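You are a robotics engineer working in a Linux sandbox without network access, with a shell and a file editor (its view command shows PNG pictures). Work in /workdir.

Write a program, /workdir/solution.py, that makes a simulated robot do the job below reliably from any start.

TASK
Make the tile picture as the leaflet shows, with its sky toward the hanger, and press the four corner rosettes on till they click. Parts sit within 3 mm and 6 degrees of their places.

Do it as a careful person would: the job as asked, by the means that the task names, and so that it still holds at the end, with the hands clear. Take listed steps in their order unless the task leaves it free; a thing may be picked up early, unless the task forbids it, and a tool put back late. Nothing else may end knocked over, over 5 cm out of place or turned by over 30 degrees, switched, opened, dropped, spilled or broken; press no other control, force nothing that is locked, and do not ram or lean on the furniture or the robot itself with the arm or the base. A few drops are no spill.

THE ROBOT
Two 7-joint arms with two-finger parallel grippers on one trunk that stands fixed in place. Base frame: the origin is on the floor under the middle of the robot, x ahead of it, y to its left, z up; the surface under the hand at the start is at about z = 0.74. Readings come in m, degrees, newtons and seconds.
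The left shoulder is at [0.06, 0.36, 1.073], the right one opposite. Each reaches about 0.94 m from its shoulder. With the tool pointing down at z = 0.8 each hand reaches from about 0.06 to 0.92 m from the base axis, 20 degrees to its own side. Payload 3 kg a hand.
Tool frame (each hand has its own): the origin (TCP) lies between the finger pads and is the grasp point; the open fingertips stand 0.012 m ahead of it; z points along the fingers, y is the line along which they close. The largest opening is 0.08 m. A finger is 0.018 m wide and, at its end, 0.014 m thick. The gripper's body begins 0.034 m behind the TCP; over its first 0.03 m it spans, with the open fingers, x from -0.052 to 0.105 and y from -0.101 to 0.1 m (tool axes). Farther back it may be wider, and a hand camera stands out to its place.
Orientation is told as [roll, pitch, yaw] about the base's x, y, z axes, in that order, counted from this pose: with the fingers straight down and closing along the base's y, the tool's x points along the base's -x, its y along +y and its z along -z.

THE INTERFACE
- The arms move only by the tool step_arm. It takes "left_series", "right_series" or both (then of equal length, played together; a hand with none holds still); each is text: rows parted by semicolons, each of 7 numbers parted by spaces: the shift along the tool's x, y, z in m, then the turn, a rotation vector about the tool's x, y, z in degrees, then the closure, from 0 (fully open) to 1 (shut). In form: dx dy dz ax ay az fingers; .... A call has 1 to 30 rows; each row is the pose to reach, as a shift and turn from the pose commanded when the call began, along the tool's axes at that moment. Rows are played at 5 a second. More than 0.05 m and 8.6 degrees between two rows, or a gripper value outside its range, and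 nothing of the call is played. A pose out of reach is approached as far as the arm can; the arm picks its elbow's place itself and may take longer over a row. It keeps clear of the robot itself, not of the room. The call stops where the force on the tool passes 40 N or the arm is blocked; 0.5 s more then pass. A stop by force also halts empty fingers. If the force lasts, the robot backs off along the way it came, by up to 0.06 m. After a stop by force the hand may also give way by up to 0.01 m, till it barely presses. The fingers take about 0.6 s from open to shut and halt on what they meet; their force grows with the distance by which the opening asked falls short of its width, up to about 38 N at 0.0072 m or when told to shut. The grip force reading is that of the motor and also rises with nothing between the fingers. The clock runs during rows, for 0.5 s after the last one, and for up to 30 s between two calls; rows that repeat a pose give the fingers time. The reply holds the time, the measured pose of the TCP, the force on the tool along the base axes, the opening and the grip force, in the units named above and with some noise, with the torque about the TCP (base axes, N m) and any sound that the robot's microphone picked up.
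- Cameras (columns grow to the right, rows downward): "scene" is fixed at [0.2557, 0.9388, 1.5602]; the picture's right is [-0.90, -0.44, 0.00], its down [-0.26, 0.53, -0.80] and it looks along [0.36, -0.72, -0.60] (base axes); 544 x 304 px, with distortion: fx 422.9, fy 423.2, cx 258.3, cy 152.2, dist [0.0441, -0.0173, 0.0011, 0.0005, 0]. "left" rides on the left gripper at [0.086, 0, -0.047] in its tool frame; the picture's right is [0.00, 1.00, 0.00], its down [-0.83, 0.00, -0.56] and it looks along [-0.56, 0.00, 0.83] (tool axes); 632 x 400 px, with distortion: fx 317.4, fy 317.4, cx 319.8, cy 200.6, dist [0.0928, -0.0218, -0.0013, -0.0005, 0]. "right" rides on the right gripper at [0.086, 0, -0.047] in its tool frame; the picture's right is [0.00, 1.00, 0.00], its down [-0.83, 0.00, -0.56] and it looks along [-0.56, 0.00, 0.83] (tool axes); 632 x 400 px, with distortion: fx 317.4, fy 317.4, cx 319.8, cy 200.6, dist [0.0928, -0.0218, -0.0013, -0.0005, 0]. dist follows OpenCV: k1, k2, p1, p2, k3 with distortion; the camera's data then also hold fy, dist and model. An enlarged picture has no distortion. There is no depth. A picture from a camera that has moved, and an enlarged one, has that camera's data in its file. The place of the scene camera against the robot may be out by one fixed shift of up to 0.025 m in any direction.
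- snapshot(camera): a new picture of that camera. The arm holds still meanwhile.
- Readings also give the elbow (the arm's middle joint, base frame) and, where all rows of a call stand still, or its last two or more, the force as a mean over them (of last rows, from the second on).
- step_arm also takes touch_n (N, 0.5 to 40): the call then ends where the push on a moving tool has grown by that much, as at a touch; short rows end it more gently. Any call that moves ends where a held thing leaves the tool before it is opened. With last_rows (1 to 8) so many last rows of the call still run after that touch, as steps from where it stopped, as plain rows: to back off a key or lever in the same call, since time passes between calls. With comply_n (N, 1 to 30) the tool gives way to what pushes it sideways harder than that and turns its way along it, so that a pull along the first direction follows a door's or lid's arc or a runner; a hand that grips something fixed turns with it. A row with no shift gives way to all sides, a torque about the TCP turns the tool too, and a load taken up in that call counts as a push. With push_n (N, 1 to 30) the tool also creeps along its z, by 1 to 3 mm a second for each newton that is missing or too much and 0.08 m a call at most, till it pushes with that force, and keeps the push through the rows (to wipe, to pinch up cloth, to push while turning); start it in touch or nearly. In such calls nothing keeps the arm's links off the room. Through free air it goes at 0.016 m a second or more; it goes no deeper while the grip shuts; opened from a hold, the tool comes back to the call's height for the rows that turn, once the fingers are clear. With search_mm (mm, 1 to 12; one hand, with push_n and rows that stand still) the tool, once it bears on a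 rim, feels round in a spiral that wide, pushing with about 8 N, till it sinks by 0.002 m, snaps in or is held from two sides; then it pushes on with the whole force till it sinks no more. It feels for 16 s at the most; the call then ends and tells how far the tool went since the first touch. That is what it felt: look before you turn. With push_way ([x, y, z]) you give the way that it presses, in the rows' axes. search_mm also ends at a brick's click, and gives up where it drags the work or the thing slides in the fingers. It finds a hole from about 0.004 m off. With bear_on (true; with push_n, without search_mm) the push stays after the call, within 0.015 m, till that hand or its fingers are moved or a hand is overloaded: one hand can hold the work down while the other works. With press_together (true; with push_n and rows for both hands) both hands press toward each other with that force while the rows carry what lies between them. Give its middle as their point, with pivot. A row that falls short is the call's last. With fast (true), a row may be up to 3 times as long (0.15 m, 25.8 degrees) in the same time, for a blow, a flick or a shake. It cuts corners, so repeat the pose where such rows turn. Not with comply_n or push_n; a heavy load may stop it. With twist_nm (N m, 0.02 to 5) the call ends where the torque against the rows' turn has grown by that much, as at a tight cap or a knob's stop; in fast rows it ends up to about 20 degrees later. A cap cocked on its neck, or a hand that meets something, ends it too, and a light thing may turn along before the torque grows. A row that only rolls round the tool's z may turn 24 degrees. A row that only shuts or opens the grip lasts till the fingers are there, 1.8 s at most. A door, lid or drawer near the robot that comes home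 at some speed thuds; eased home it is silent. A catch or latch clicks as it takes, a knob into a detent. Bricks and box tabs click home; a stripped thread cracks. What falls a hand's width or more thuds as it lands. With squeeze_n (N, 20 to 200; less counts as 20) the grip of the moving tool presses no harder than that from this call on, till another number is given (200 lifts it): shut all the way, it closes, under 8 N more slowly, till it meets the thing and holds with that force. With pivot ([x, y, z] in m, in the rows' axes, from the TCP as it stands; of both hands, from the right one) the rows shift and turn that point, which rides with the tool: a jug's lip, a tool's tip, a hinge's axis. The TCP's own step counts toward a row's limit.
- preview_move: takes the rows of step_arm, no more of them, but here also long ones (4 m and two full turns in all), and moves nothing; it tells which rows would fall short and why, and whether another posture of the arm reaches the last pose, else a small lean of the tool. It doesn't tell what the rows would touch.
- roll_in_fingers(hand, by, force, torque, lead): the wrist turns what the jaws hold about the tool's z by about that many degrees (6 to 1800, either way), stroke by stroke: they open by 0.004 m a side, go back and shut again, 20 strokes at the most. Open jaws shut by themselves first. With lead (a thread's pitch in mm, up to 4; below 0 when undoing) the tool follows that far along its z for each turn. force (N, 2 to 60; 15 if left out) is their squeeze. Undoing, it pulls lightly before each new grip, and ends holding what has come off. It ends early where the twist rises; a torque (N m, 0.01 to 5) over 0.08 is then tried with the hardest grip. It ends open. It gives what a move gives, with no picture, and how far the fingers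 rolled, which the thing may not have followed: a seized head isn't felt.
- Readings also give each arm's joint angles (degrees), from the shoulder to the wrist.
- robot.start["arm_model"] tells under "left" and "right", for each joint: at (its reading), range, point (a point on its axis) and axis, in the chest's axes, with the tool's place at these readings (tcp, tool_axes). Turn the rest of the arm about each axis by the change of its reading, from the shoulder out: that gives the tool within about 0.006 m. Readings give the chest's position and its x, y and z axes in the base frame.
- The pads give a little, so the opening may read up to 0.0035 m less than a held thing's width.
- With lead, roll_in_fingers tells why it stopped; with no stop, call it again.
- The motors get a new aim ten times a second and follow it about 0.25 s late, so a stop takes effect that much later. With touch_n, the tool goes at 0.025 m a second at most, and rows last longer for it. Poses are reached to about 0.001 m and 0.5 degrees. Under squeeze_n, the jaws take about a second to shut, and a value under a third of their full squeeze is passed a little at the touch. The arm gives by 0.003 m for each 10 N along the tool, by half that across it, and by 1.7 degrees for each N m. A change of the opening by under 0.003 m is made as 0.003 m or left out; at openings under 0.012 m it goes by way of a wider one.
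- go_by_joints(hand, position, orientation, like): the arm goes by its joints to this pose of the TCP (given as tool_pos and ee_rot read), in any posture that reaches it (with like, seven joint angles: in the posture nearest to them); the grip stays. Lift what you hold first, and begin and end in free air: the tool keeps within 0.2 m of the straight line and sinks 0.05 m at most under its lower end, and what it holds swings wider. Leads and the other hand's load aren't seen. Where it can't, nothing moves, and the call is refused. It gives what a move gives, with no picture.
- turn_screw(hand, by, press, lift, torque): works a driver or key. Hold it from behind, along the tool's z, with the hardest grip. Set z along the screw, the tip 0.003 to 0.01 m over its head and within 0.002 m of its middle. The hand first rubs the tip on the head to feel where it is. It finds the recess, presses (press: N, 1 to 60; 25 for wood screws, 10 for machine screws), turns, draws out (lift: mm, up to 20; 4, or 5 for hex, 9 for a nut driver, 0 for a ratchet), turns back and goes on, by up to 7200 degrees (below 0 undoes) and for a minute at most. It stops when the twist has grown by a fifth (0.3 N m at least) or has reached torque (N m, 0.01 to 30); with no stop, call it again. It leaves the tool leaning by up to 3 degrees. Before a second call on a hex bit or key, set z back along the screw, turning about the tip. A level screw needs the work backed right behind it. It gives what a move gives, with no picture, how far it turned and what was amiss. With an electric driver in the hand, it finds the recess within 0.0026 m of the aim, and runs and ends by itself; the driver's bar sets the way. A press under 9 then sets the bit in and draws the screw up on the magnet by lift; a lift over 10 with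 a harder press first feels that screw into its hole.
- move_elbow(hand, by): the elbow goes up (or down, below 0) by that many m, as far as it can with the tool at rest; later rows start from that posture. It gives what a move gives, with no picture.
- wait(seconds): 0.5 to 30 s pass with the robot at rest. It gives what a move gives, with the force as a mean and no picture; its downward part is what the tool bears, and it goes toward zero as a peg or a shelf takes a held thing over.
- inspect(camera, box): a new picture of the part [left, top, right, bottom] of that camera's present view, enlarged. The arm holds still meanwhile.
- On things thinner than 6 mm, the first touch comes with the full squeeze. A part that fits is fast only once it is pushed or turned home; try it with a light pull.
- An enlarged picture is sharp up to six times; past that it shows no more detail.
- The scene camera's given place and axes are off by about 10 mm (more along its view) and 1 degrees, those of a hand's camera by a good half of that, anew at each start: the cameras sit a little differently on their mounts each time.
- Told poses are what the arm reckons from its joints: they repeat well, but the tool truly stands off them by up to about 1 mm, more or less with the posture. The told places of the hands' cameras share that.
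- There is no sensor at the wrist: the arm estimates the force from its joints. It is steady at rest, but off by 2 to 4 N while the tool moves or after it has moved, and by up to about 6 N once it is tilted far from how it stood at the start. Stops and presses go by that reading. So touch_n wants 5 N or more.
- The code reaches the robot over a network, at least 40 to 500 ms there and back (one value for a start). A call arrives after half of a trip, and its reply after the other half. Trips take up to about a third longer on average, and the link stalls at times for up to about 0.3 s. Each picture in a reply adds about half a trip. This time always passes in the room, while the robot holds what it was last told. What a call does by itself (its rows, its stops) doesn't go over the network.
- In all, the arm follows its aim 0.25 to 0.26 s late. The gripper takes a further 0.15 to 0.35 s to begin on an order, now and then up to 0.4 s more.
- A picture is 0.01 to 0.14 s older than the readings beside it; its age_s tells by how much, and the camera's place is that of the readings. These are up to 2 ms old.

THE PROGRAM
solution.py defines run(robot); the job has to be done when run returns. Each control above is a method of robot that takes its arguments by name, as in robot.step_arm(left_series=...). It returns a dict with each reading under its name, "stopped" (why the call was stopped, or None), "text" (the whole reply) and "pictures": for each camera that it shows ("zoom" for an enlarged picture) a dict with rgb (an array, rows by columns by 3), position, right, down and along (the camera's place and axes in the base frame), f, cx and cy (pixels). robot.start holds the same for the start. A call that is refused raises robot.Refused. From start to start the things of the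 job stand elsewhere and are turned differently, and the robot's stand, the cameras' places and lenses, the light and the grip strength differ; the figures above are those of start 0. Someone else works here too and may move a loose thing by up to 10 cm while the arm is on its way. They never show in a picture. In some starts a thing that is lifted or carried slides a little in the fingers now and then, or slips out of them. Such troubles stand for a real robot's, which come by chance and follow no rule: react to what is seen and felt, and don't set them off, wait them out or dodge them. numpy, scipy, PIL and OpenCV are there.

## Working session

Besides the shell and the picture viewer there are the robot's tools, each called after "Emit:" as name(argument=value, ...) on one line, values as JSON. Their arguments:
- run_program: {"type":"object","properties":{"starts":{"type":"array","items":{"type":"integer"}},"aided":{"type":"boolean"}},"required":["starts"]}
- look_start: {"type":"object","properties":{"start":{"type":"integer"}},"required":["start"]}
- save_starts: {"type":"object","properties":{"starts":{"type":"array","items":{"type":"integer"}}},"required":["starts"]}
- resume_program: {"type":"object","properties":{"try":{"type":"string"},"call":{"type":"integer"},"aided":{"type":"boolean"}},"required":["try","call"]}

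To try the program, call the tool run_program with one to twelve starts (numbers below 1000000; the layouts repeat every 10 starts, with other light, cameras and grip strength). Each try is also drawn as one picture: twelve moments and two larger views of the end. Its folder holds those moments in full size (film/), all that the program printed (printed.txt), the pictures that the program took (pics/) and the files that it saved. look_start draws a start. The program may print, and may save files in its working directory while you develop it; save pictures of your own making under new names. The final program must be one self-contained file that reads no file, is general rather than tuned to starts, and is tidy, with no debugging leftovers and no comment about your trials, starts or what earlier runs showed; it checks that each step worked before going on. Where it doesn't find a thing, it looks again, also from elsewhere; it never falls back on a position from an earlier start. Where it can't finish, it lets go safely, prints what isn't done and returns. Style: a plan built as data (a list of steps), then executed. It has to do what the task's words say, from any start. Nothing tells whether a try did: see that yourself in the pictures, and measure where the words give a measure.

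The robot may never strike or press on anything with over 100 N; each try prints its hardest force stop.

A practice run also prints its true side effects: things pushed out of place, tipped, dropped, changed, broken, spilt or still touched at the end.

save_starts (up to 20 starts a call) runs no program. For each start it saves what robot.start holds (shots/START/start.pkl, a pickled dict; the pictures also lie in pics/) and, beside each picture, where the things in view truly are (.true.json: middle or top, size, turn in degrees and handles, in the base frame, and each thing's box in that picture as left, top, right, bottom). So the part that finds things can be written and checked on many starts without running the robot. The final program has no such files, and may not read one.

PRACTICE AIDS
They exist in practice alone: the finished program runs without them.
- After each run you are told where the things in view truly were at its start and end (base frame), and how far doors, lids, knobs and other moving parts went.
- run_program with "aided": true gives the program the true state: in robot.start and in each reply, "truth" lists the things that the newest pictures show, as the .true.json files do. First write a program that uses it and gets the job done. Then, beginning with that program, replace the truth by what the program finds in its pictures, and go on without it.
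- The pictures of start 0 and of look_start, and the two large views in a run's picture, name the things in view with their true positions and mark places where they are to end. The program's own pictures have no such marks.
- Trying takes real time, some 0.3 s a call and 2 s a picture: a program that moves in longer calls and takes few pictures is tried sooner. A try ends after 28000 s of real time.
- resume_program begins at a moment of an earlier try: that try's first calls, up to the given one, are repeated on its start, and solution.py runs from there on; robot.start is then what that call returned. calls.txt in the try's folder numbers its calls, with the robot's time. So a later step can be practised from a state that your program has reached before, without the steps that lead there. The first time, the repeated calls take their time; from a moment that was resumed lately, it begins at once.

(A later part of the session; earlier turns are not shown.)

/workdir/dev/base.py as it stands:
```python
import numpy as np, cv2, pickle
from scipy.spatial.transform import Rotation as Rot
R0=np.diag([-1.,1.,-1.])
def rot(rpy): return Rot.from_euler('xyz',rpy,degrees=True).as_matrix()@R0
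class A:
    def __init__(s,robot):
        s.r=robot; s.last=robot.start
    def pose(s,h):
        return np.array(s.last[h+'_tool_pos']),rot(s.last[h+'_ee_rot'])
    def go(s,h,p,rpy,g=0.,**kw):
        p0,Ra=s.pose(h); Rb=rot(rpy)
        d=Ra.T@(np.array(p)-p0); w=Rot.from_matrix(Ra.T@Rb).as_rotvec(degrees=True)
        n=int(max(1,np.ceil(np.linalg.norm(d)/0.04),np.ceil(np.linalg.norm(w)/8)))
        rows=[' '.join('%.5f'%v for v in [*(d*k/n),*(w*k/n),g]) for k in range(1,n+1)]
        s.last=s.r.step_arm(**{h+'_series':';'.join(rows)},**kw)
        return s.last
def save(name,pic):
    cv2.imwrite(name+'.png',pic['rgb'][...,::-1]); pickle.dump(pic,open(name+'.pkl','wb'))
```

```bash
cd /workdir; cat > dev/truth.py <<'E'
import json,glob
def things(s):
    seen={}
    for c in ['scene','left','right']:
        for t in json.load(open(f'/workdir/shots/{s}/pics/000_{c}.true.json'))['things']:
            seen[(t['name'],tuple(t['centre']))]=t
    return [seen[k] for k in sorted(seen)]
E
python3 - <<'E'
import sys; sys.path.insert(0,'dev')
from truth import things
import numpy as np, pickle
for s in range(10):
    T=[things(s+k) for k in (0,10,20)]
    print(s,[(t[0]['centre'][:2],t[0]['yaw'],len(t)) for t in T])
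    d=lambda t:min(np.hypot(t['centre'][0]-.06,t['centre'][1]-y) for y in(.36,-.36))
    print('    far:',[(t['name'][:12],round(d(t),3),t['yaw']) for t in T[0] if d(t)>0.77])
for s in (0,10,20,1,11):
    st=pickle.load(open(f'shots/{s}/start.pkl','rb'))
    print(s,st['left_tool_pos'],{c:(p['f'],p['cx'],p['cy'],list(p['dist'])) for c,p in st['pictures'].items() if c!='scene'})
E
cat dev/base.py > solution.py; cat >> solution.py <<'E'
def look(a,h,target,yaw,pitch,dist,g=0.):
    R=rot([0,pitch,yaw]); along=R@np.array([-0.5633,0,0.8263])
    cam=np.array(target)-along*dist
    p=cam-R@np.array([0.086,0,-0.047])
    return a.go(h,p,[0,pitch,yaw],g)
def run(robot):
    a=A(robot)
    B=[0.729,-0.070,0.752]
    k=0
    a.go('left',[0.5,0.4,1.0],[0,0,0])
    for yaw,pitch,dist in [(0,20,.22),(0,0,.19),(0,-12,.24),(45,10,.2),(90,0,.19),(90,25,.2),(135,0,.2),(170,0,.2),(90,-12,.24),(0,10,.2),(-45,0,.2),(-90,0,.2),(-90,20,.22),(0,0,.3)]:
        r=look(a,'right',B,yaw,pitch,dist); print(r['right_tool_pos'],r['right_ee_rot'],r['right_joint angles'],r['stopped'])
        r=robot.snapshot(camera='right'); save('b%02d'%k,r['pictures']['right']);k+=1
    r=look(a,'right',[0.67,-0.13,0.752],0,-15,.2)
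    for i,box in enumerate([[220,130,420,260],[0,0,632,400]]):
        r=robot.inspect(camera='right',box=box); save('z%d'%i,r['pictures']['zoom'])
    # short rail up, shown to the left hand
    a.go('right',[0.762,-0.315,0.85],[0,0,81],0.4)
    a.go('right',[0.762,-0.315,0.762],[0,0,81],0.4)
    r=a.go('right',[0.762,-0.315,0.762],[0,0,81],1.0); print(r['text'])
    a.go('right',[0.70,-0.2,1.0],[0,0,81],1.0)
    a.go('right',[0.60,-0.1,1.05],[0,0,0],1.0)
    r=a.go('right',[0.60,-0.03,1.05],[90,0,0],1.0); print(r['text'])
    # left camera looks along -y
    R=rot([0,-55.7,-90])
    r=look(a,'left',[0.60,-0.01,1.05],-90,-55.7,0.19); print(r['text'])
    r=robot.snapshot(camera='left'); save('u0',r['pictures']['left'])
    r=robot.inspect(camera='left',box=[210,130,430,270]); save('u1',r['pictures']['zoom'])
    r=a.go('right',[0.60,-0.05,1.06],[0,0,90],1.0)
    r=robot.snapshot(camera='left'); save('u2',r['pictures']['left'])
    r=robot.inspect(camera='left',box=[260,160,380,240]); save('u3',r['pictures']['zoom'])
    r=a.go('right',[0.60,-0.08,1.0],[0,0,0],1.0)
    r=robot.snapshot(camera='left'); save('u4',r['pictures']['left'])
    r=robot.snapshot(camera='right'); save('u5',r['pictures']['right'])
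E
```

```text
0 [([0.718, -0.069], 85.0, 15), ([0.718, -0.069], 85.0, 15), ([0.718, -0.069], 85.0, 15)]
    far: [('cloud tile', np.float64(0.793), 88.0), ('corner roset', np.float64(0.836), -123.0), ('short frame ', np.float64(0.787), -49.0), ('sun tile', np.float64(0.84), -25.0)]
1 [([0.753, -0.077], -22.0, 15), ([0.753, -0.077], -22.0, 15), ([0.753, -0.077], -22.0, 15)]
    far: [('corner roset', np.float64(0.849), -33.0), ('short frame ', np.float64(0.844), -168.0), ('sun tile', np.float64(0.848), -141.0), ('trunk tile', np.float64(0.776), -4.0)]
2 [([0.812, -0.152], -90.0, 15), ([0.812, -0.152], -90.0, 15), ([0.812, -0.152], -90.0, 15)]
    far: [('backing boar', np.float64(0.78), -90.0), ('corner roset', np.float64(0.783), -1.0), ('hut tile', np.float64(0.837), -88.0), ('palm tile', np.float64(0.809), -98.0)]
3 [([0.776, -0.19], -91.0, 15), ([0.776, -0.19], -91.0, 15), ([0.776, -0.19], -91.0, 15)]
    far: [('palm tile', np.float64(0.821), -126.0), ('sun tile', np.float64(0.797), 117.0)]
4 [([0.728, -0.172], 92.0, 15), ([0.728, -0.172], 92.0, 15), ([0.728, -0.172], 92.0, 15)]
    far: [('corner roset', np.float64(0.869), -127.0), ('corner roset', np.float64(0.88), 66.0), ('short frame ', np.float64(0.796), 168.0), ('sun tile', np.float64(0.806), -41.0)]
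5 [([0.698, -0.056], 172.0, 15), ([0.698, -0.056], 172.0, 15), ([0.698, -0.056], 172.0, 15)]
    far: [('corner roset', np.float64(0.773), 8.0), ('corner roset', np.float64(0.851), 114.0), ('hut tile', np.float64(0.799), -65.0), ('short frame ', np.float64(0.773), 75.0), ('sun tile', np.float64(0.872), -4.0)]
6 [([0.807, -0.113], -137.0, 15), ([0.807, -0.113], -137.0, 15), ([0.807, -0.113], -137.0, 15)]
    far: [('backing boar', np.float64(0.787), -137.0), ('cloud tile', np.float64(0.845), 165.0), ('corner roset', np.float64(0.77), -12.0), ('corner roset', np.float64(0.836), -146.0)]
7 [([0.798, -0.111], 41.0, 15), ([0.798, -0.11], 41.0, 15), ([0.798, -0.111], 41.0, 15)]
    far: [('backing boar', np.float64(0.779), 41.0), ('corner roset', np.float64(0.856), -136.0), ('short frame ', np.float64(0.778), 168.0), ('short frame ', np.float64(0.805), -154.0)]
8 [([0.705, 0.056], 55.0, 15), ([0.705, 0.056], 55.0, 16), ([0.705, 0.056], 55.0, 15)]
    far: [('corner roset', np.float64(0.776), 23.0), ('corner roset', np.float64(0.876), -4.0), ('corner roset', np.float64(0.87), -118.0), ('palm tile', np.float64(0.833), -117.0)]
9 [([0.746, -0.04], -90.0, 15), ([0.746, -0.04], -90.0, 16), ([0.746, -0.04], -90.0, 15)]
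    far: [('corner roset', np.float64(0.789), -94.0), ('corner roset', np.float64(0.805), 83.0)]
0 [0.5684, 0.194, 1.0592] {'right': (317.4, 319.8, 200.6, [np.float64(0.0928), np.float64(-0.0218), np.float64(-0.0013), np.float64(-0.0005), np.float64(0.0)]), 'left': (317.4, 319.8, 200.6, [np.float64(0.0928), np.float64(-0.0218), np.float64(-0.0013), np.float64(-0.0005), np.float64(0.0)])}
10 [0.6216, 0.309, 1.0108] {'right': (317.4, 319.8, 200.6, [np.float64(0.0928), np.float64(-0.0218), np.float64(-0.0013), np.float64(-0.0005), np.float64(0.0)]), 'left': (317.4, 319.8, 200.6, [np.float64(0.0928), np.float64(-0.0218), np.float64(-0.0013), np.float64(-0.0005), np.float64(0.0)])}
20 [0.5582, 0.1932, 0.9892] {'right': (317.4, 319.8, 200.6, [np.float64(0.0928), np.float64(-0.0218), np.float64(-0.0013), np.float64(-0.0005), np.float64(0.0)]), 'left': (317.4, 319.8, 200.6, [np.float64(0.0928), np.float64(-0.0218), np.float64(-0.0013), np.float64(-0.0005), np.float64(0.0)])}
1 [0.5999, 0.2484, 1.0868] {'right': (317.4, 319.8, 200.6, [np.float64(0.0928), np.float64(-0.0218), np.float64(-0.0013), np.float64(-0.0005), np.float64(0.0)]), 'left': (317.4, 319.8, 200.6, [np.float64(0.0928), np.float64(-0.0218), np.float64(-0.0013), np.float64(-0.0005), np.float64(0.0)])}
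11 [0.5112, 0.2496, 0.9961] {'right': (317.4, 319.8, 200.6, [np.float64(0.0928), np.float64(-0.0218), np.float64(-0.0013), np.float64(-0.0005), np.float64(0.0)]), 'left': (317.4, 319.8, 200.6, [np.float64(0.0928), np.float64(-0.0218), np.float64(-0.0013), np.float64(-0.0005), np.float64(0.0)])}
```

Emit:
run_program(starts=[0])

```text
start 0: the program ran to its end; ended at 69 s after 47 calls; force stops 0; side effects: rail left is still touched; picture: runs/006_start0/film.png
truly, at the start (base frame, m): backing board middle [0.718, -0.069, 0.751], turned 85.0 degrees; sun tile middle [0.865, 0.121, 0.745], turned -25.0 degrees; palm tile middle [0.702, 0.337, 0.745], turned -150.0 degrees; cloud tile middle [0.848, 0.269, 0.745], turned 88.0 degrees; boat tile middle [0.76, 0.082, 0.745], turned 179.0 degrees; trunk tile middle [0.799, 0.398, 0.745], turned 105.0 degrees; hut tile middle [0.699, 0.196, 0.745], turned -26.0 degrees; long frame rail middle [0.695, -0.288, 0.749], turned 93.0 degrees; long frame rail middle [0.602, -0.39, 0.749], turned -47.0 degrees; short frame rail middle [0.762, -0.315, 0.749], turned 81.0 degrees; short frame rail middle [0.846, -0.319, 0.749], turned -49.0 degrees; corner rosette middle [0.766, 0.249, 0.756], turned -117.0 degrees; corner rosette middle [0.582, -0.012, 0.756], turned -156.0 degrees; corner rosette middle [0.599, 0.275, 0.756], turned 87.0 degrees; corner rosette middle [0.857, -0.106, 0.756], turned -123.0 degrees
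truly, at the end (base frame, m): backing board middle [0.718, -0.069, 0.751], turned 85.0 degrees; sun tile middle [0.865, 0.121, 0.745], turned -25.0 degrees; palm tile middle [0.702, 0.337, 0.745], turned -150.0 degrees; cloud tile middle [0.848, 0.269, 0.745], turned 88.0 degrees; boat tile middle [0.76, 0.082, 0.745], turned 179.0 degrees; trunk tile middle [0.799, 0.398, 0.745], turned 105.0 degrees; hut tile middle [0.699, 0.196, 0.745], turned -26.0 degrees; long frame rail middle [0.695, -0.288, 0.749], turned 93.0 degrees; long frame rail middle [0.602, -0.39, 0.749], turned -47.0 degrees; short frame rail middle [0.6, -0.081, 0.986], turned 0.0 degrees; short frame rail middle [0.846, -0.319, 0.749], turned -49.0 degrees; corner rosette middle [0.766, 0.249, 0.756], turned -117.0 degrees; corner rosette middle [0.582, -0.012, 0.756], turned -156.0 degrees; corner rosette middle [0.599, 0.275, 0.756], turned 87.0 degrees; corner rosette middle [0.857, -0.106, 0.756], turned -123.0 degrees
 0.8923] [-0.2, 19.9, -89.9] [22.6, 40.2, -3.9, 88.4, 29.0, 48.5, 90.8] None
[0.6456, -0.0711, 0.9526] [0.1, 0.0, 0.1] [24.0, 25.0, 2.5, 102.0, -1.2, 52.9, 26.9] None
t: 47.4
left_tool_pos: [0.4997, 0.3999, 1.0]
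left_ee_rot: [0.0, -0.1, 0.0]
left_wrist_force: [-1.6, 0.3, -1.2]
left_wrist_torque: [-0.05, -0.09, -0.06]
left_finger_gap: 0.08
left_grasp_force: 0.0
left_joint angles: [2.5, -12.8, -7.7, 144.2, -2.3, 48.5, -3.5]
left_elbow: [0.07, 0.3711, 1.399]
right_tool_pos: [0.7621, -0.3153, 0.7621]
right_ee_rot: [0.1, -0.2, 81.0]
right_wrist_force: [0.1, -0.7, -1.7]
right_wrist_torque: [-0.07, -0.1, 0.05]
right_finger_gap: 0.0222
right_grasp_force: 38.2
right_joint angles: [-9.1, 53.4, 15.2, 86.2, -17.8, 42.8, -67.6]
right_elbow: [0.3611, -0.3859, 1.197]
right joints allow a turn about the tool's z of: [220.0, -160.0]
chest position: [-0.0, 0.0001, 1.073]
chest axes: [[1.0, 0.0, 0.0], [0.0, 1.0, 0.0], [0.0, 0.0, 1.0]]
t: 55.8
left_tool_pos: [0.4996, 0.3998, 1.0001]
left_ee_rot: [0.0, -0.1, 0.0]
left_wrist_force: [-0.7, -0.8, -0.7]
left_wrist_torque: [-0.01, 0.09, -0.04]
left_finger_gap: 0.08
left_grasp_force: 0.1
left_joint angles: [2.5, -12.8, -7.7, 144.2, -2.3, 48.5, -3.5]
left_elbow: [0.07, 0.3711, 1.399]
right_tool_pos: [0.6003, -0.0292, 1.0499]
right_ee_rot: [90.2, 0.1, -0.5]
right_wrist_force: [0.5, -2.5, -0.8]
right_wrist_torque: [0.08, -0.13, 0.07]
right_finger_gap: 0.0222
right_grasp_force: 37.7
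right_joint angles: [-13.0, 21.2, 30.1, 119.2, 95.2, 71.9, -49.9]
right_elbow: [0.245, -0.36, 1.3421]
right joints allow a turn about the tool's z of: [160.0, -150.0]
chest position: [-0.0001, 0.0, 1.073]
chest axes: [[1.0, 0.0, 0.0001], [0.0, 1.0, 0.0001], [-0.0001, -0.0001, 1.0]]
t: 59.1
left_tool_pos: [0.6007, 0.0928, 1.0951]
left_ee_rot: [0.3, -55.7, -90.2]
left_wrist_force: [1.4, 0.2, 0.1]
left_wrist_torque: [0.03, 0.25, -0.39]
left_finger_gap: 0.08
left_grasp_force: 0.1
left_joint angles: [29.7, 4.7, -16.1, 118.7, 66.9, 62.3, -113.2]
left_elbow: [0.1629, 0.3279, 1.381]
right_tool_pos: [0.6002, -0.0292, 1.0499]
right_ee_rot: [90.0, 0.1, -0.5]
right_wrist_force: [1.9, -3.2, -0.3]
right_wrist_torque: [-0.04, -0.14, 0.11]
right_finger_gap: 0.0222
right_grasp_force: 38.5
right_joint angles: [-13.0, 21.1, 30.0, 119.2, 95.1, 71.9, -49.8]
right_elbow: [0.245, -0.36, 1.3421]
left joints allow a turn about the tool's z of: [90.0, -230.0]
chest position: [-0.0001, 0.0002, 1.073]
chest axes: [[1.0, -0.0001, 0.0001], [0.0001, 1.0, -0.0001], [-0.0001, 0.0001, 1.0]]
```

```bash
cd /workdir; cat > dev/mont.py <<'E'
import cv2,numpy as np,sys
def mont(files,out,cols=2,w=632,h=400):
    L=[]
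    for f in files:
        a=cv2.imread(f) if isinstance(f,str) else f
        s=min(w/a.shape[1],h/a.shape[0]); a=cv2.resize(a,None,fx=s,fy=s,interpolation=cv2.INTER_CUBIC if s>1 else cv2.INTER_AREA)
        b=np.zeros((h,w,3),np.uint8); b[:min(h,a.shape[0]),:min(w,a.shape[1])]=a[:h,:w]
        if isinstance(f,str): cv2.putText(b,f.split('/')[-1][:-4],(4,14),0,0.5,(0,255,255),1)
        L.append(b)
    while len(L)%cols: L.append(np.zeros((h,w,3),np.uint8))
    cv2.imwrite(out,np.vstack([np.hstack(L[i:i+cols]) for i in range(0,len(L),cols)]))
if __name__=='__main__':
    c=int(sys.argv[1]); w=int(sys.argv[2]); mont(sys.argv[3:],'/workdir/dev/m.png',c,w,int(w*400/632))
E
cd runs/006_start0; python3 ../../dev/mont.py 2 632 u1.png u3.png u2.png u4.png u5.png z0.png
```

```text
(no output)
```

View /workdir/dev/m.png

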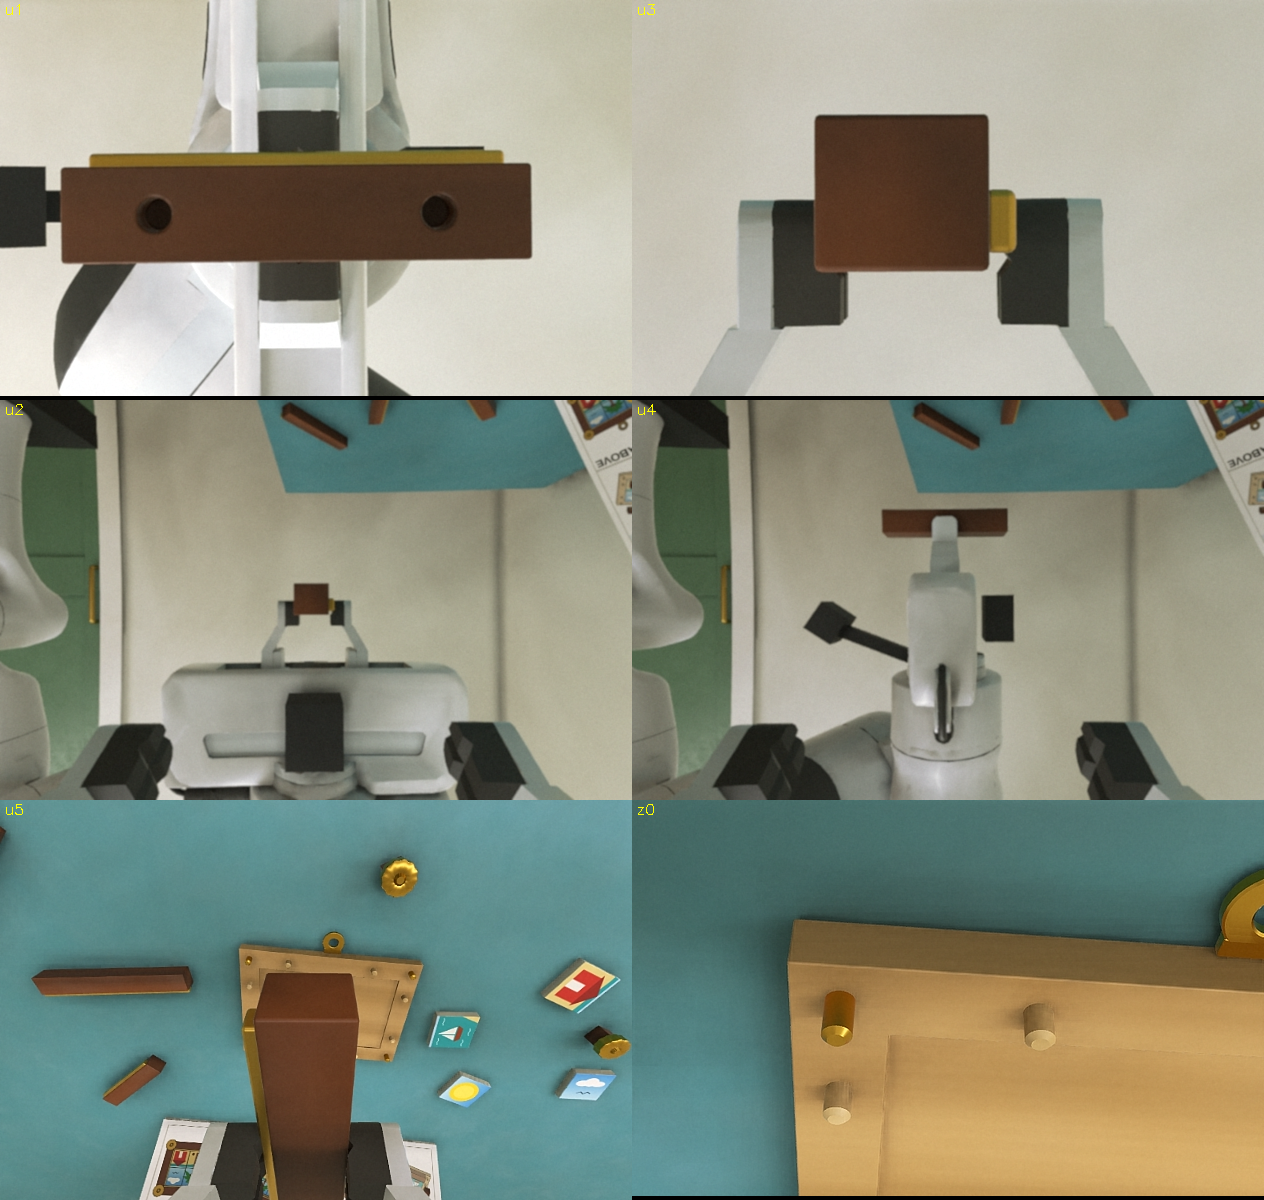

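```bash
cd /workdir; cat > dev/vis.py <<'E'
import numpy as np, cv2, pickle, json
from scipy.spatial.transform import Rotation as Rot
from scipy.optimize import least_squares
def frame(p=(0,0,0),w=(0,0,0)):
    T=np.eye(4); T[:3,:3]=Rot.from_rotvec(w).as_matrix(); T[:3,3]=p; return T
def app(T,X): return X@T[:3,:3].T+T[:3,3]
class V:
    def __init__(s,pic):
        if isinstance(pic,str): pic=pickle.load(open(pic,'rb'))
        s.pic=pic; s.rgb=pic['rgb']; s.img=cv2.GaussianBlur(s.rgb.astype(np.float32),(0,0),0.8)
        s.T=np.eye(4); s.T[:3,:3]=Rot.from_matrix(np.column_stack([pic['right'],pic['down'],pic['along']])).as_matrix(); s.T[:3,3]=np.array(pic['position'])*1000
        s.f=np.array([pic['f'],pic.get('fy',pic['f'])]); s.c=np.array([pic['cx'],pic['cy']]); s.d=np.array(pic.get('dist',np.zeros(5)))
    def proj(s,X,C=np.eye(4)):
        P=app(np.linalg.inv(s.T@C),X); x,y=P[...,0]/P[...,2],P[...,1]/P[...,2]; r=x*x+y*y
        k1,k2,p1,p2,k3=s.d; g=1+r*(k1+r*(k2+r*k3))
        return np.stack([x*g+2*p1*x*y+p2*(r+2*x*x),y*g+p1*(r+2*y*y)+2*p2*x*y],-1)*s.f+s.c
    def at(s,uv): return cv2.remap(s.img,uv[...,0].astype(np.float32),uv[...,1].astype(np.float32),cv2.INTER_CUBIC,borderMode=cv2.BORDER_REPLICATE)
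def find(v,uv,n,R):
    t=np.arange(-R-1,R+1.01,0.5); prof=v.at(uv[:,None]+t[None,:,None]*n[:,None])
    g=np.linalg.norm(prof[:,2:]-prof[:,:-2],axis=2); t=t[1:-1]
    k=np.argmax((g*np.exp(-0.5*(t/R)**2))[:,1:-1],1)+1; i=np.arange(len(k))
    a,b,c=g[i,k-1],g[i,k],g[i,k+1]; ok=(b>=a)&(b>=c)&(b>3)
    return t[k]+0.25*np.clip((a-c)/np.minimum(a-2*b+c,-1e-6),-1,1),b,ok
E
cat > dev/boardgeo.py <<'E'
from vis import *
vs=[V(f'../runs/006_start0/b{k:02d}.pkl') for k in range(14)]
names='L W H RL RW D px py qx qy sx sy ph sh r ch'.split()
g0=np.array([93,68.7,11,73,48.7,2,44,58.7,83,29,83,58.7,7.5,12,3,1.2])
def geo(g,eye):
    L,W,H,RL,RW,D,px,py,qx,qy,sx,sy,ph,sh,r,ch=g; X=[];Dn=[];vis=[];tag=[]
    def line(a,b,n,ok,tg):
        a,b=np.array(a,float),np.array(b,float); t=np.linspace(.08,.92,n)[:,None]; X.append(a+t*(b-a)); Dn.append(np.tile((b-a)/np.linalg.norm(b-a),(n,1))); vis.append(np.full(n,ok)); tag.extend([tg]*n)
    for s in (1,-1):
        line((-L,s*W,H),(L,s*W,H),40,True,0); line((s*L,-W,H),(s*L,W,H),30,True,0)
        line((-L,s*W,0),(L,s*W,0),40,s*eye[1]>90,1); line((s*L,-W,0),(s*L,W,0),30,s*eye[0]>115,1)
        line((-RL,s*RW,H),(RL,s*RW,H),30,True,2); line((s*RL,-RW,H),(s*RL,RW,H),20,True,2)
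        line((-RL,s*RW,H-D),(RL,s*RW,H-D),30,False,3); line((s*RL,-RW,H-D),(s*RL,RW,H-D),20,False,3)
        for t in (1,-1):
            for (x,y,h,tg) in ((px,py,ph,4),(qx,qy,ph,4),(sx,sy,sh,5)):
                c=np.array([s*x,t*y,H]); e=eye-c; e[2]=0; e/=np.linalg.norm(e); m=np.array([-e[1],e[0],0])
                for q in (1,-1): line(c+q*r*m+[0,0,1],c+q*r*m+[0,0,h-ch],4,True,tg)
                for rr,z,an in ((r,0,np.linspace(-1,1,4)),(r,h-ch,np.linspace(-1,1,4)),(r-ch,h,np.linspace(2.4,3.9,3))):
                    X.append(c+rr*(np.cos(an)[:,None]*e+np.sin(an)[:,None]*m)+[0,0,z]); Dn.append(-np.sin(an)[:,None]*e+np.cos(an)[:,None]*m); vis.append(np.full(len(an),True)); tag.extend([tg]*len(an))
    return np.vstack(X),np.vstack(Dn),np.concatenate(vis),np.array(tag)
def un(p): return frame(p[:3],p[3:6]/100),frame([p[6],p[7],p[8]],[0,0,p[9]/100]),p[10:]
p=np.r_[np.zeros(6),729,-70,740,np.radians(85)*100,g0]
for it,R in enumerate([16,14,10,7,5,3,2,2,2]):
    C,B,g=un(p); obs=[]
    for v in vs:
        eye=app(np.linalg.inv(B),(v.T@C)[:3,3]); X,Dn,vis,tag=geo(g,eye); uv=v.proj(app(B,X),C); d=v.proj(app(B,X+Dn*.1),C)-uv
        n=np.stack([-d[:,1],d[:,0]],1); n/=np.linalg.norm(n,axis=1)[:,None]
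        o,b,ok=find(v,uv,n,R); ok&=vis&(uv[:,0]>5)&(uv[:,0]<626)&(uv[:,1]>5)&(uv[:,1]<394)&~((uv[:,1]>318)&(abs(uv[:,0]-305)>125))
        if it<4: ok&=tag<2
        obs.append((v,eye,ok,uv+o[:,None]*n,n,tag))
    def res(p,parts=False):
        C,B,g=un(p); r=[((v.proj(app(B,geo(g,eye)[0]),C)-t)*n).sum(1)[ok] for v,eye,ok,t,n,tag in obs]
        return r if parts else np.r_[np.concatenate(r),(g-g0)*(30 if it<4 else .3)]
    p=least_squares(res,p,loss='cauchy',f_scale=max(.4,R/4),max_nfev=8).x
    print(R,np.round(p[:10],2),np.median(abs(res(p))))
print(dict(zip(names,np.round(p[10:],2).tolist()))); print([round(float(np.median(abs(r))),2) for r in res(p,True)])
C,B,g=un(p); pickle.dump((C,B),open('cal0.pkl','wb'))
for v,eye,ok,t,n,tag in obs:
    X=geo(g,eye)[0]; f=lambda q:((v.proj(app(B@frame([q[0],q[1],q[2]],[0,0,q[3]/57.3]),X),C)-t)*n).sum(1)[ok]
    s=least_squares(f,np.zeros(4),loss='cauchy',f_scale=.4); print(np.round(s.x,2),round(float(np.median(abs(s.fun))),2))
z=V('../runs/006_start0/z0.pkl'); im=cv2.resize(z.rgb[...,::-1],None,fx=2,fy=2)
for u in z.proj(app(B,geo(g,app(np.linalg.inv(B),(z.T@C)[:3,3]))[0]),C): cv2.circle(im,tuple(int(a) for a in u*2+.5),1,(0,0,255),-1)
cv2.imwrite('m.png',im)
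E
cd dev; time python3 boardgeo.py
```

```text
16 [ 3.8400e+00 -2.3400e+00  6.5500e+00 -1.0400e+00  1.3000e-01 -1.5000e+00
  7.2950e+02 -6.9910e+01  7.5419e+02  1.4921e+02] 0.4214029358322692
14 [ 4.1600e+00 -2.0200e+00  4.0900e+00 -8.9000e-01  1.0000e-02 -1.1000e+00
  7.2950e+02 -6.9890e+01  7.5323e+02  1.4876e+02] 0.2679472477803335
10 [ 4.2200e+00 -1.8300e+00  3.9700e+00 -8.2000e-01 -2.0000e-02 -1.0400e+00
  7.2951e+02 -6.9890e+01  7.5325e+02  1.4871e+02] 0.26062634471331436
7 [ 4.2100e+00 -1.8200e+00  3.9500e+00 -8.2000e-01 -2.0000e-02 -1.0200e+00
  7.2951e+02 -6.9890e+01  7.5324e+02  1.4867e+02] 0.2511417471634444
5 [ 4.0900e+00 -1.6600e+00  2.4500e+00 -7.7000e-01  3.0000e-02 -8.9000e-01
  7.2952e+02 -6.9860e+01  7.5345e+02  1.4855e+02] 0.32146945414397093
3 [ 4.0900e+00 -1.5800e+00  2.3800e+00 -7.4000e-01  4.0000e-02 -9.0000e-01
  7.2953e+02 -6.9870e+01  7.5341e+02  1.4857e+02] 0.28034666458304
2 [ 4.1200e+00 -1.5400e+00  2.2700e+00 -7.2000e-01  3.0000e-02 -8.7000e-01
  7.2953e+02 -6.9870e+01  7.5338e+02  1.4852e+02] 0.2386942464754149
2 [ 4.1900e+00 -1.5200e+00  2.3000e+00 -7.1000e-01 -0.0000e+00 -8.2000e-01
  7.2953e+02 -6.9870e+01  7.5339e+02  1.4846e+02] 0.22120794821500067
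2 [ 4.1300e+00 -1.5100e+00  2.3100e+00 -7.1000e-01  2.0000e-02 -8.5000e-01
  7.2953e+02 -6.9870e+01  7.5338e+02  1.4850e+02] 0.21993339751077295
{'L': 93.67, 'W': 69.2, 'H': -0.12, 'RL': 73.9, 'RW': 49.53, 'D': 2.0, 'px': 44.18, 'py': 59.31, 'qx': 83.71, 'qy': 29.53, 'sx': 83.71, 'sy': 59.31, 'ph': 7.06, 'sh': 9.17, 'r': 2.95, 'ch': 0.1}
[0.18, 0.44, 0.24, 0.16, 0.2, 0.21, 0.39, 0.39, 0.36, 0.32, 0.21, 0.21, 0.11, 0.15]
[-0.09  0.17  0.33 -0.  ] 0.12
[ 0.06 -0.18  0.24  0.02] 0.12
[ 0.04  0.05  0.32 -0.01] 0.19
[ 0.05 -0.05 -0.04 -0.02] 0.16
[ 0.02  0.02 -0.17 -0.11] 0.15
[ 0.05  0.11 -0.3  -0.01] 0.14
[ 0.08 -0.21 -0.27 -0.07] 0.13
[-0.4   0.07  0.04  0.11] 0.13
[ 0.02 -0.08 -0.55  0.01] 0.12
[0.18 0.3  0.31 0.01] 0.12
[-0.01  0.22  0.22  0.06] 0.11
[0.19 0.14 0.18 0.05] 0.11
[-0.01 -0.   -0.16  0.  ] 0.1
[ 0.05 -0.22 -0.26  0.01] 0.14
real	0m48.827s
user	0m52.418s
sys	0m0.279s
```

```bash
cd /workdir; cat >> dev/base.py <<'E'
def look(a,h,target,yaw,pitch,dist,g=0.):
    R=rot([0,pitch,yaw]); along=R@np.array([-0.5633,0,0.8263])
    cam=np.array(target)-along*dist
    p=cam-R@np.array([0.086,0,-0.047])
    return a.go(h,p,[0,pitch,yaw],g)
def brief(r,h): print(r['t'],r[h+'_tool_pos'],r[h+'_ee_rot'],r[h+'_wrist_force'],r[h+'_finger_gap'],r[h+'_grasp_force'],r['stopped'],[l for l in r['text'].split('\n') if not l.startswith(('t:','left_','right_','chest','left joints','right joints'))])
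E
cat dev/base.py > solution.py; cat >> solution.py <<'E'
def run(robot):
    a=A(robot)
    def zoom(h,name,w=110,c=(320,200)):
        r=robot.inspect(camera=h,box=[c[0]-w,int(c[1]-w*.63),c[0]+w,int(c[1]+w*.63)]); save(name,r['pictures']['zoom'])
    tiles=dict(sun=(.865,.121),palm=(.702,.337),cloud=(.848,.269),boat=(.76,.082),trunk=(.799,.398),hut=(.699,.196))
    a.go('right',[0.5,-0.4,1.0],[0,0,0])
    for n,(x,y) in tiles.items():
        look(a,'left',[x,y,.75],0,0 if x>.75 else 15,.2); zoom('left','t_'+n)
    look(a,'left',[.702,.337,.75],0,0,.2)
    # rosette up, shown to the right hand
    a.go('left',[0.599,0.275,0.85],[0,0,-3],0.3)
    a.go('left',[0.599,0.275,0.7705],[0,0,-3],0.3)
    r=a.go('left',[0.599,0.275,0.7705],[0,0,-3],1.0); brief(r,'left')
    a.go('left',[0.6,0.2,1.0],[0,0,0],1.0)
    r=robot.snapshot(camera='left'); save('rh',r['pictures']['left'])
    r=a.go('left',[0.60,0.03,1.05],[-90,0,0],1.0)
    r=look(a,'right',[0.60,0.01,1.05],90,-55.7,0.19)
    zoom('right','r0',52)
    r=a.go('left',[0.60,0.05,1.06],[0,0,-90],1.0); zoom('right','r1',52)
    r=a.go('left',[0.60,0.05,1.06],[0,0,0],1.0); zoom('right','r2',52)
    a.go('left',[0.599,0.275,0.85],[0,0,-3],1)
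    a.go('left',[0.599,0.275,0.7705],[0,0,-3],1)
    a.go('left',[0.599,0.275,0.7705],[0,0,-3],0.3)
    a.go('left',[0.5,0.4,1.0],[0,0,0])
    a.go('right',[0.6,-0.2,1.0],[0,0,0])
    look(a,'right',[.695,-.288,.75],0,20,.2); zoom('right','long',140)
    look(a,'right',[0.775,-0.15,0.753],0,-15,.22); zoom('right','z2',52)
    # drag the board by two pegs of the short side
    th=np.radians(85.1); c=np.array([.7295,-.0699]); ex=np.array([np.cos(th),np.sin(th)])
    p=c-0.083*ex
    a.go('right',[*p,0.85],[0,0,85.1],0)
    a.go('right',[*p,0.7665],[0,0,85.1],0)
    r=a.go('right',[*p,0.7665],[0,0,85.1],1); brief(r,'right')
    r=robot.snapshot(camera='right'); save('d0',r['pictures']['right'])
    for k in range(1,5):
        r=a.go('right',[*(p+np.array([-.015,0])*k),0.7665],[0,0,85.1-k*10],1); brief(r,'right')
    r=robot.snapshot(camera='right'); save('d1',r['pictures']['right'])
    r=a.go('right',[*(p+np.array([-.06,0])),0.7665],[0,0,45.1],0)
    r=a.go('right',[*(p+np.array([-.06,0])),0.95],[0,0,45.1],0)
E
```

```text
(no output)
```

Emit:
run_program(starts=[0])

```text
start 0: the program ran to its end; ended at 70 s after 46 calls; force stops 0; side effects: none; picture: runs/007_start0/film.png
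truly, at the start (base frame, m): backing board middle [0.718, -0.069, 0.751], turned 85.0 degrees; sun tile middle [0.865, 0.121, 0.745], turned -25.0 degrees; palm tile middle [0.702, 0.337, 0.745], turned -150.0 degrees; cloud tile middle [0.848, 0.269, 0.745], turned 88.0 degrees; boat tile middle [0.76, 0.082, 0.745], turned 179.0 degrees; trunk tile middle [0.799, 0.398, 0.745], turned 105.0 degrees; hut tile middle [0.699, 0.196, 0.745], turned -26.0 degrees; long frame rail middle [0.695, -0.288, 0.749], turned 93.0 degrees; long frame rail middle [0.602, -0.39, 0.749], turned -47.0 degrees; short frame rail middle [0.762, -0.315, 0.749], turned 81.0 degrees; short frame rail middle [0.846, -0.319, 0.749], turned -49.0 degrees; corner rosette middle [0.766, 0.249, 0.756], turned -117.0 degrees; corner rosette middle [0.582, -0.012, 0.756], turned -156.0 degrees; corner rosette middle [0.599, 0.275, 0.756], turned 87.0 degrees; corner rosette middle [0.857, -0.106, 0.756], turned -123.0 degrees
truly, at the end (base frame, m): backing board middle [0.709, -0.085, 0.751], turned 47.0 degrees; sun tile middle [0.865, 0.121, 0.745], turned -25.0 degrees; palm tile middle [0.702, 0.337, 0.745], turned -150.0 degrees; cloud tile middle [0.848, 0.269, 0.745], turned 88.0 degrees; boat tile middle [0.76, 0.082, 0.745], turned 179.0 degrees; trunk tile middle [0.799, 0.398, 0.745], turned 105.0 degrees; hut tile middle [0.699, 0.196, 0.745], turned -26.0 degrees; long frame rail middle [0.695, -0.288, 0.749], turned 93.0 degrees; short frame rail middle [0.762, -0.315, 0.749], turned 81.0 degrees; short frame rail middle [0.846, -0.319, 0.749], turned -49.0 degrees; corner rosette middle [0.766, 0.249, 0.756], turned -117.0 degrees; corner rosette middle [0.582, -0.012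, 0.756], turned -156.0 degrees; corner rosette middle [0.598, 0.275, 0.756], turned 87.0 degrees; corner rosette middle [0.857, -0.106, 0.756], turned -123.0 degrees; leaflet middle [1.06, -0.111, 0.873], turned -99.0 degrees
22.4 [0.5991, 0.2755, 0.7703] [-0.2, 0.0, -3.3] [-1.1, 1.4, -0.4] 0.0277 38.0 None []
60.7 [0.7228, -0.152, 0.7673] [-0.2, -0.3, 85.1] [-4.0, -1.3, 2.8] 0.064 38.5 None []
62.2 [0.7078, -0.1527, 0.767] [-0.2, 0.2, 75.2] [0.2, 1.2, 0.1] 0.064 37.8 None []
63.5 [0.6919, -0.1526, 0.7668] [0.0, -0.3, 65.0] [-0.4, 1.2, -0.5] 0.064 38.2 None []
64.6 [0.6782, -0.1523, 0.7669] [0.0, 0.0, 55.2] [1.3, 0.0, 2.8] 0.064 38.7 None []
65.8 [0.6624, -0.1528, 0.7666] [-0.1, 0.1, 45.0] [-0.4, -0.2, 6.3] 0.064 38.1 None []
```

```bash
cd /workdir/runs/007_start0; python3 ../../dev/mont.py 2 632 r0.png r1.png r2.png rh.png long.png z2.png
```

```text
(no output)
```

View /workdir/dev/m.png

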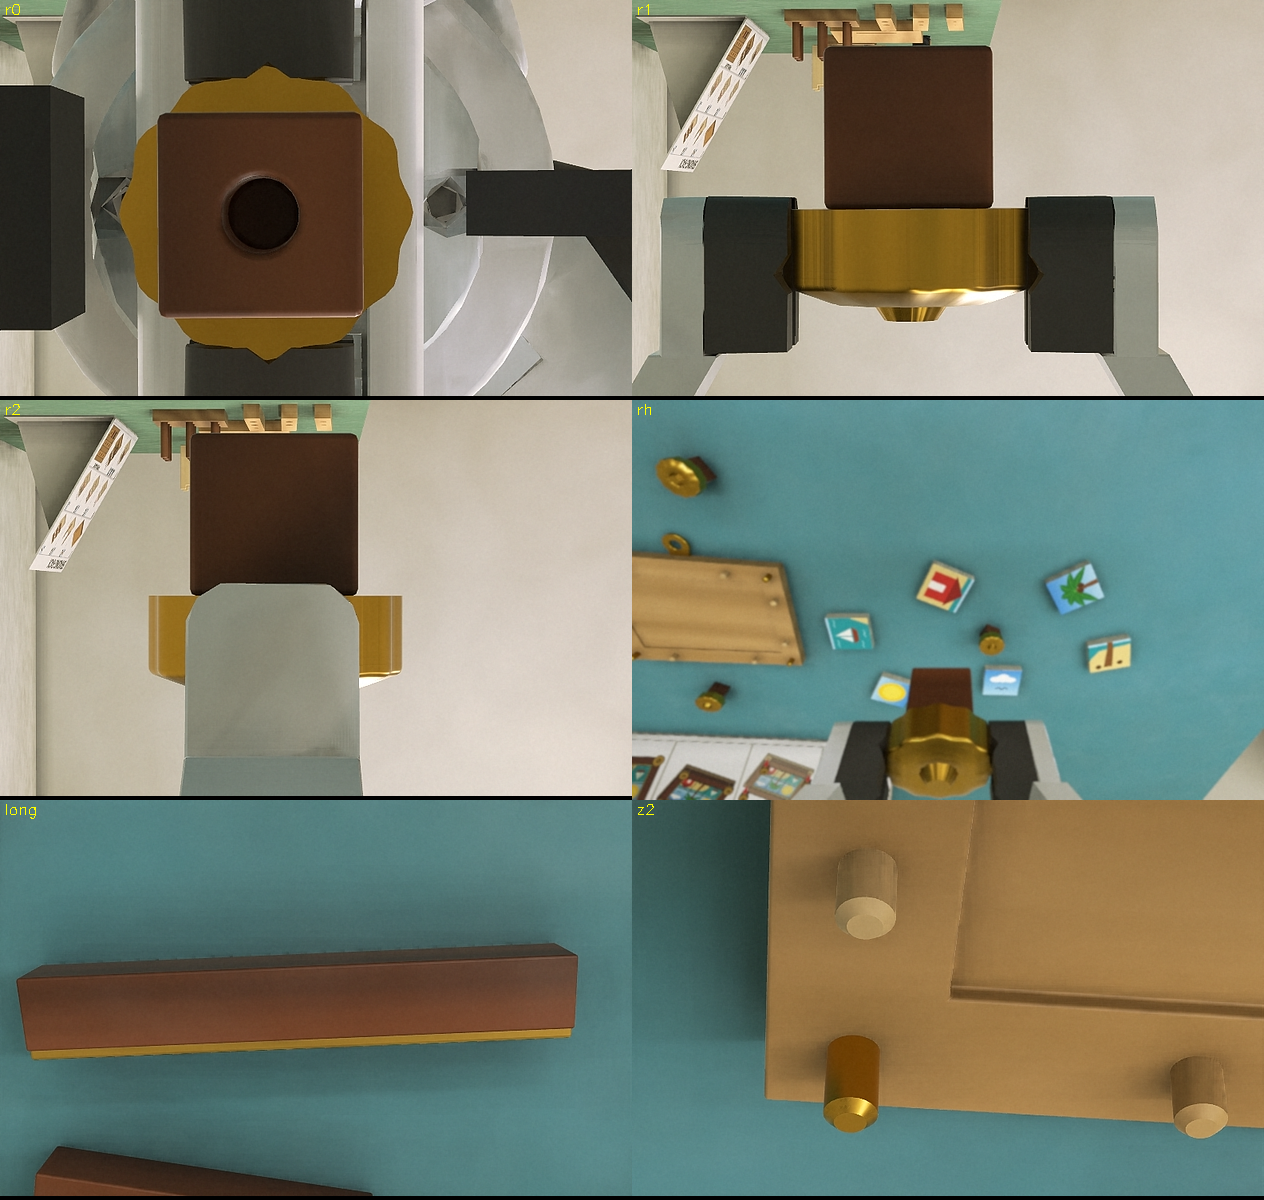

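```bash
cd /workdir/dev; sed -i 's/^g0=np.array.*/g0=np.array([93,68.75,13,73,48.75,2,43.8,58.75,83,29.25,83,58.75,7.5,10,3,1.4])/; s/(g-g0)\*(30 if it<4 else .3)/(g-g0)*(30 if it<2 else np.array([.3,.3,.3,.3,.3,.3,50,50,50,50,50,50,.3,.3,.3,50]))/; s/^p=np.r_.*/p=np.r_[4,-1.5,2,-.7,0,-.85,729.5,-69.9,740,148.5,g0]/; s/\[16,14,10,7,5,3,2,2,2\]/[4,3,2,2,2]/; s/if it<4: ok/if it<2: ok/' boardgeo.py
cat >> boardgeo.py <<'E'
z=V('../runs/007_start0/z2.pkl'); eye=app(np.linalg.inv(B),(z.T@C)[:3,3]); print(eye)
# hand-picked points of the zoomed corner
pts={'corner':((-93,-68.75,0),(134,298)),'dowel top':((-83,-29.25,1),(233,125)),'dowel top2':((-43.8,-58.75,1),(569,326)),'pin top':((-83,-58.75,2),(218.5,322.5)),
 'rec top':((-73,-48.75,0),(319,197)),'rec floor':((-72.6,-48.4,3),(321,186)),'pin base':((-83,-58.75,0),(223,255)),'dowel base':((-83,-29.25,0),(236,71)),'dowel base2':((-43.8,-58.75,0),(565,276))}
def f(q):
    h=[13,13+q[3],13+q[4],13-q[5]]
    return np.concatenate([z.proj(app(B@frame(q[:3]),np.array([x,y,h[k]])),C)-uv for (x,y,k),uv in pts.values()])
s=least_squares(f,np.array([0,0,0,7,10,2.])); print(s.x.round(2),s.fun.round(1))
E
python3 boardgeo.py 2>&1 | tail -22
cat > art.py <<'E'
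from vis import *
T=dict(sun=(865,121,-25),palm=(702,337,-150),cloud=(848,269,88),boat=(760,82,179),trunk=(799,398,105),hut=(699,196,-26))
out=[]
for n,(x,y,a) in T.items():
    v=V(f'../runs/007_start0/t_{n}.pkl'); B=frame([x,y,740],[0,0,np.radians(a)])
    t=np.linspace(-21,21,30); X=[];D=[]
    for s in (1,-1):
        X+= [np.c_[t,0*t+s*24,0*t+10],np.c_[0*t+s*24,t,0*t+10]]; D+=[np.tile([1,0,0],(30,1)),np.tile([0,1,0],(30,1))]
    X=np.vstack(X);D=np.vstack(D)
    best=max(((dx,dy) for dx in np.arange(-12,12,.5) for dy in np.arange(-12,12,.5)),key=lambda d:np.minimum(np.linalg.norm(v.at(v.proj(app(B,X+[*d,0]+np.cross(D,[0,0,.4])))[None])-v.at(v.proj(app(B,X+[*d,0]-np.cross(D,[0,0,.4])))[None]),axis=2),30).sum())
    B=B@frame([*best,0])
    for R in (7,5,3,2):
        uv=v.proj(app(B,X)); d=v.proj(app(B,X+D*.1))-uv; nn=np.stack([-d[:,1],d[:,0]],1); nn/=np.linalg.norm(nn,axis=1)[:,None]
        o,b,ok=find(v,uv,nn,R); tg=uv+o[:,None]*nn
        s=least_squares(lambda q:((v.proj(app(B@frame(q[:3],q[3:]/100),X))-tg)*nn).sum(1)[ok],np.zeros(6),loss='soft_l1'); B=B@frame(s.x[:3],s.x[3:]/100)
    g=(np.arange(400)-199.5)/8; G=np.stack([*np.meshgrid(g,-g),np.full((400,400),10.)],-1)
    im=v.at(v.proj(app(B,G))).clip(0,255).astype(np.uint8); np.save(f'art_{n}.npy',im); im=im[...,::-1].copy()
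    for k in range(-20,21,5):
        for j in range(-20,21,5): cv2.circle(im,(200+k*8,200-j*8),2 if k%10==0 and j%10==0 else 1,(0,0,0),-1)
    out.append(im)
cv2.imwrite('m.png',np.vstack([np.hstack(out[:3]),np.hstack(out[3:])]))
E
python3 art.py
```

```text
  7.2954e+02 -6.9880e+01  7.4180e+02  1.4864e+02] 0.24844262669490846
2 [ 4.0800e+00 -1.5200e+00  2.6600e+00 -7.1000e-01  4.0000e-02 -9.2000e-01
  7.2953e+02 -6.9870e+01  7.4175e+02  1.4857e+02] 0.23159415081191426
{'L': 93.52, 'W': 69.09, 'H': 11.51, 'RL': 73.78, 'RW': 49.45, 'D': 2.0, 'px': 44.09, 'py': 59.22, 'qx': 83.57, 'qy': 29.46, 'sx': 83.57, 'sy': 59.21, 'ph': 7.96, 'sh': 9.87, 'r': 2.96, 'ch': 0.91}
[0.19, 0.41, 0.25, 0.15, 0.24, 0.26, 0.4, 0.4, 0.39, 0.29, 0.22, 0.27, 0.12, 0.14]
[-0.07  0.18  0.34 -0.  ] 0.11
[ 0.05 -0.2   0.2   0.03] 0.11
[ 0.04  0.03  0.32 -0.  ] 0.17
[ 0.05 -0.06 -0.06 -0.02] 0.15
[ 0.05  0.03 -0.23 -0.11] 0.14
[ 0.06  0.12 -0.32 -0.01] 0.13
[ 0.09 -0.21 -0.27 -0.07] 0.13
[-0.39  0.03  0.05  0.11] 0.14
[ 0.   -0.08 -0.55  0.  ] 0.13
[0.17 0.29 0.31 0.01] 0.12
[-0.01  0.23  0.22  0.06] 0.12
[0.18 0.15 0.17 0.04] 0.12
[-0.02  0.   -0.15  0.  ] 0.1
[ 0.06 -0.2  -0.2   0.02] 0.14
[-85.7396267  112.5339094  150.83972487]
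[ 0.35  0.66 -0.18  7.52  9.99  1.87] [-1.7  2.   1.6 -0.6 -0.1  0.7 -0.1 -0.  -1.   3.7  1.1  0.  -0.8 -3.1
  1.4 -0.8 -1.  -1.9]
```

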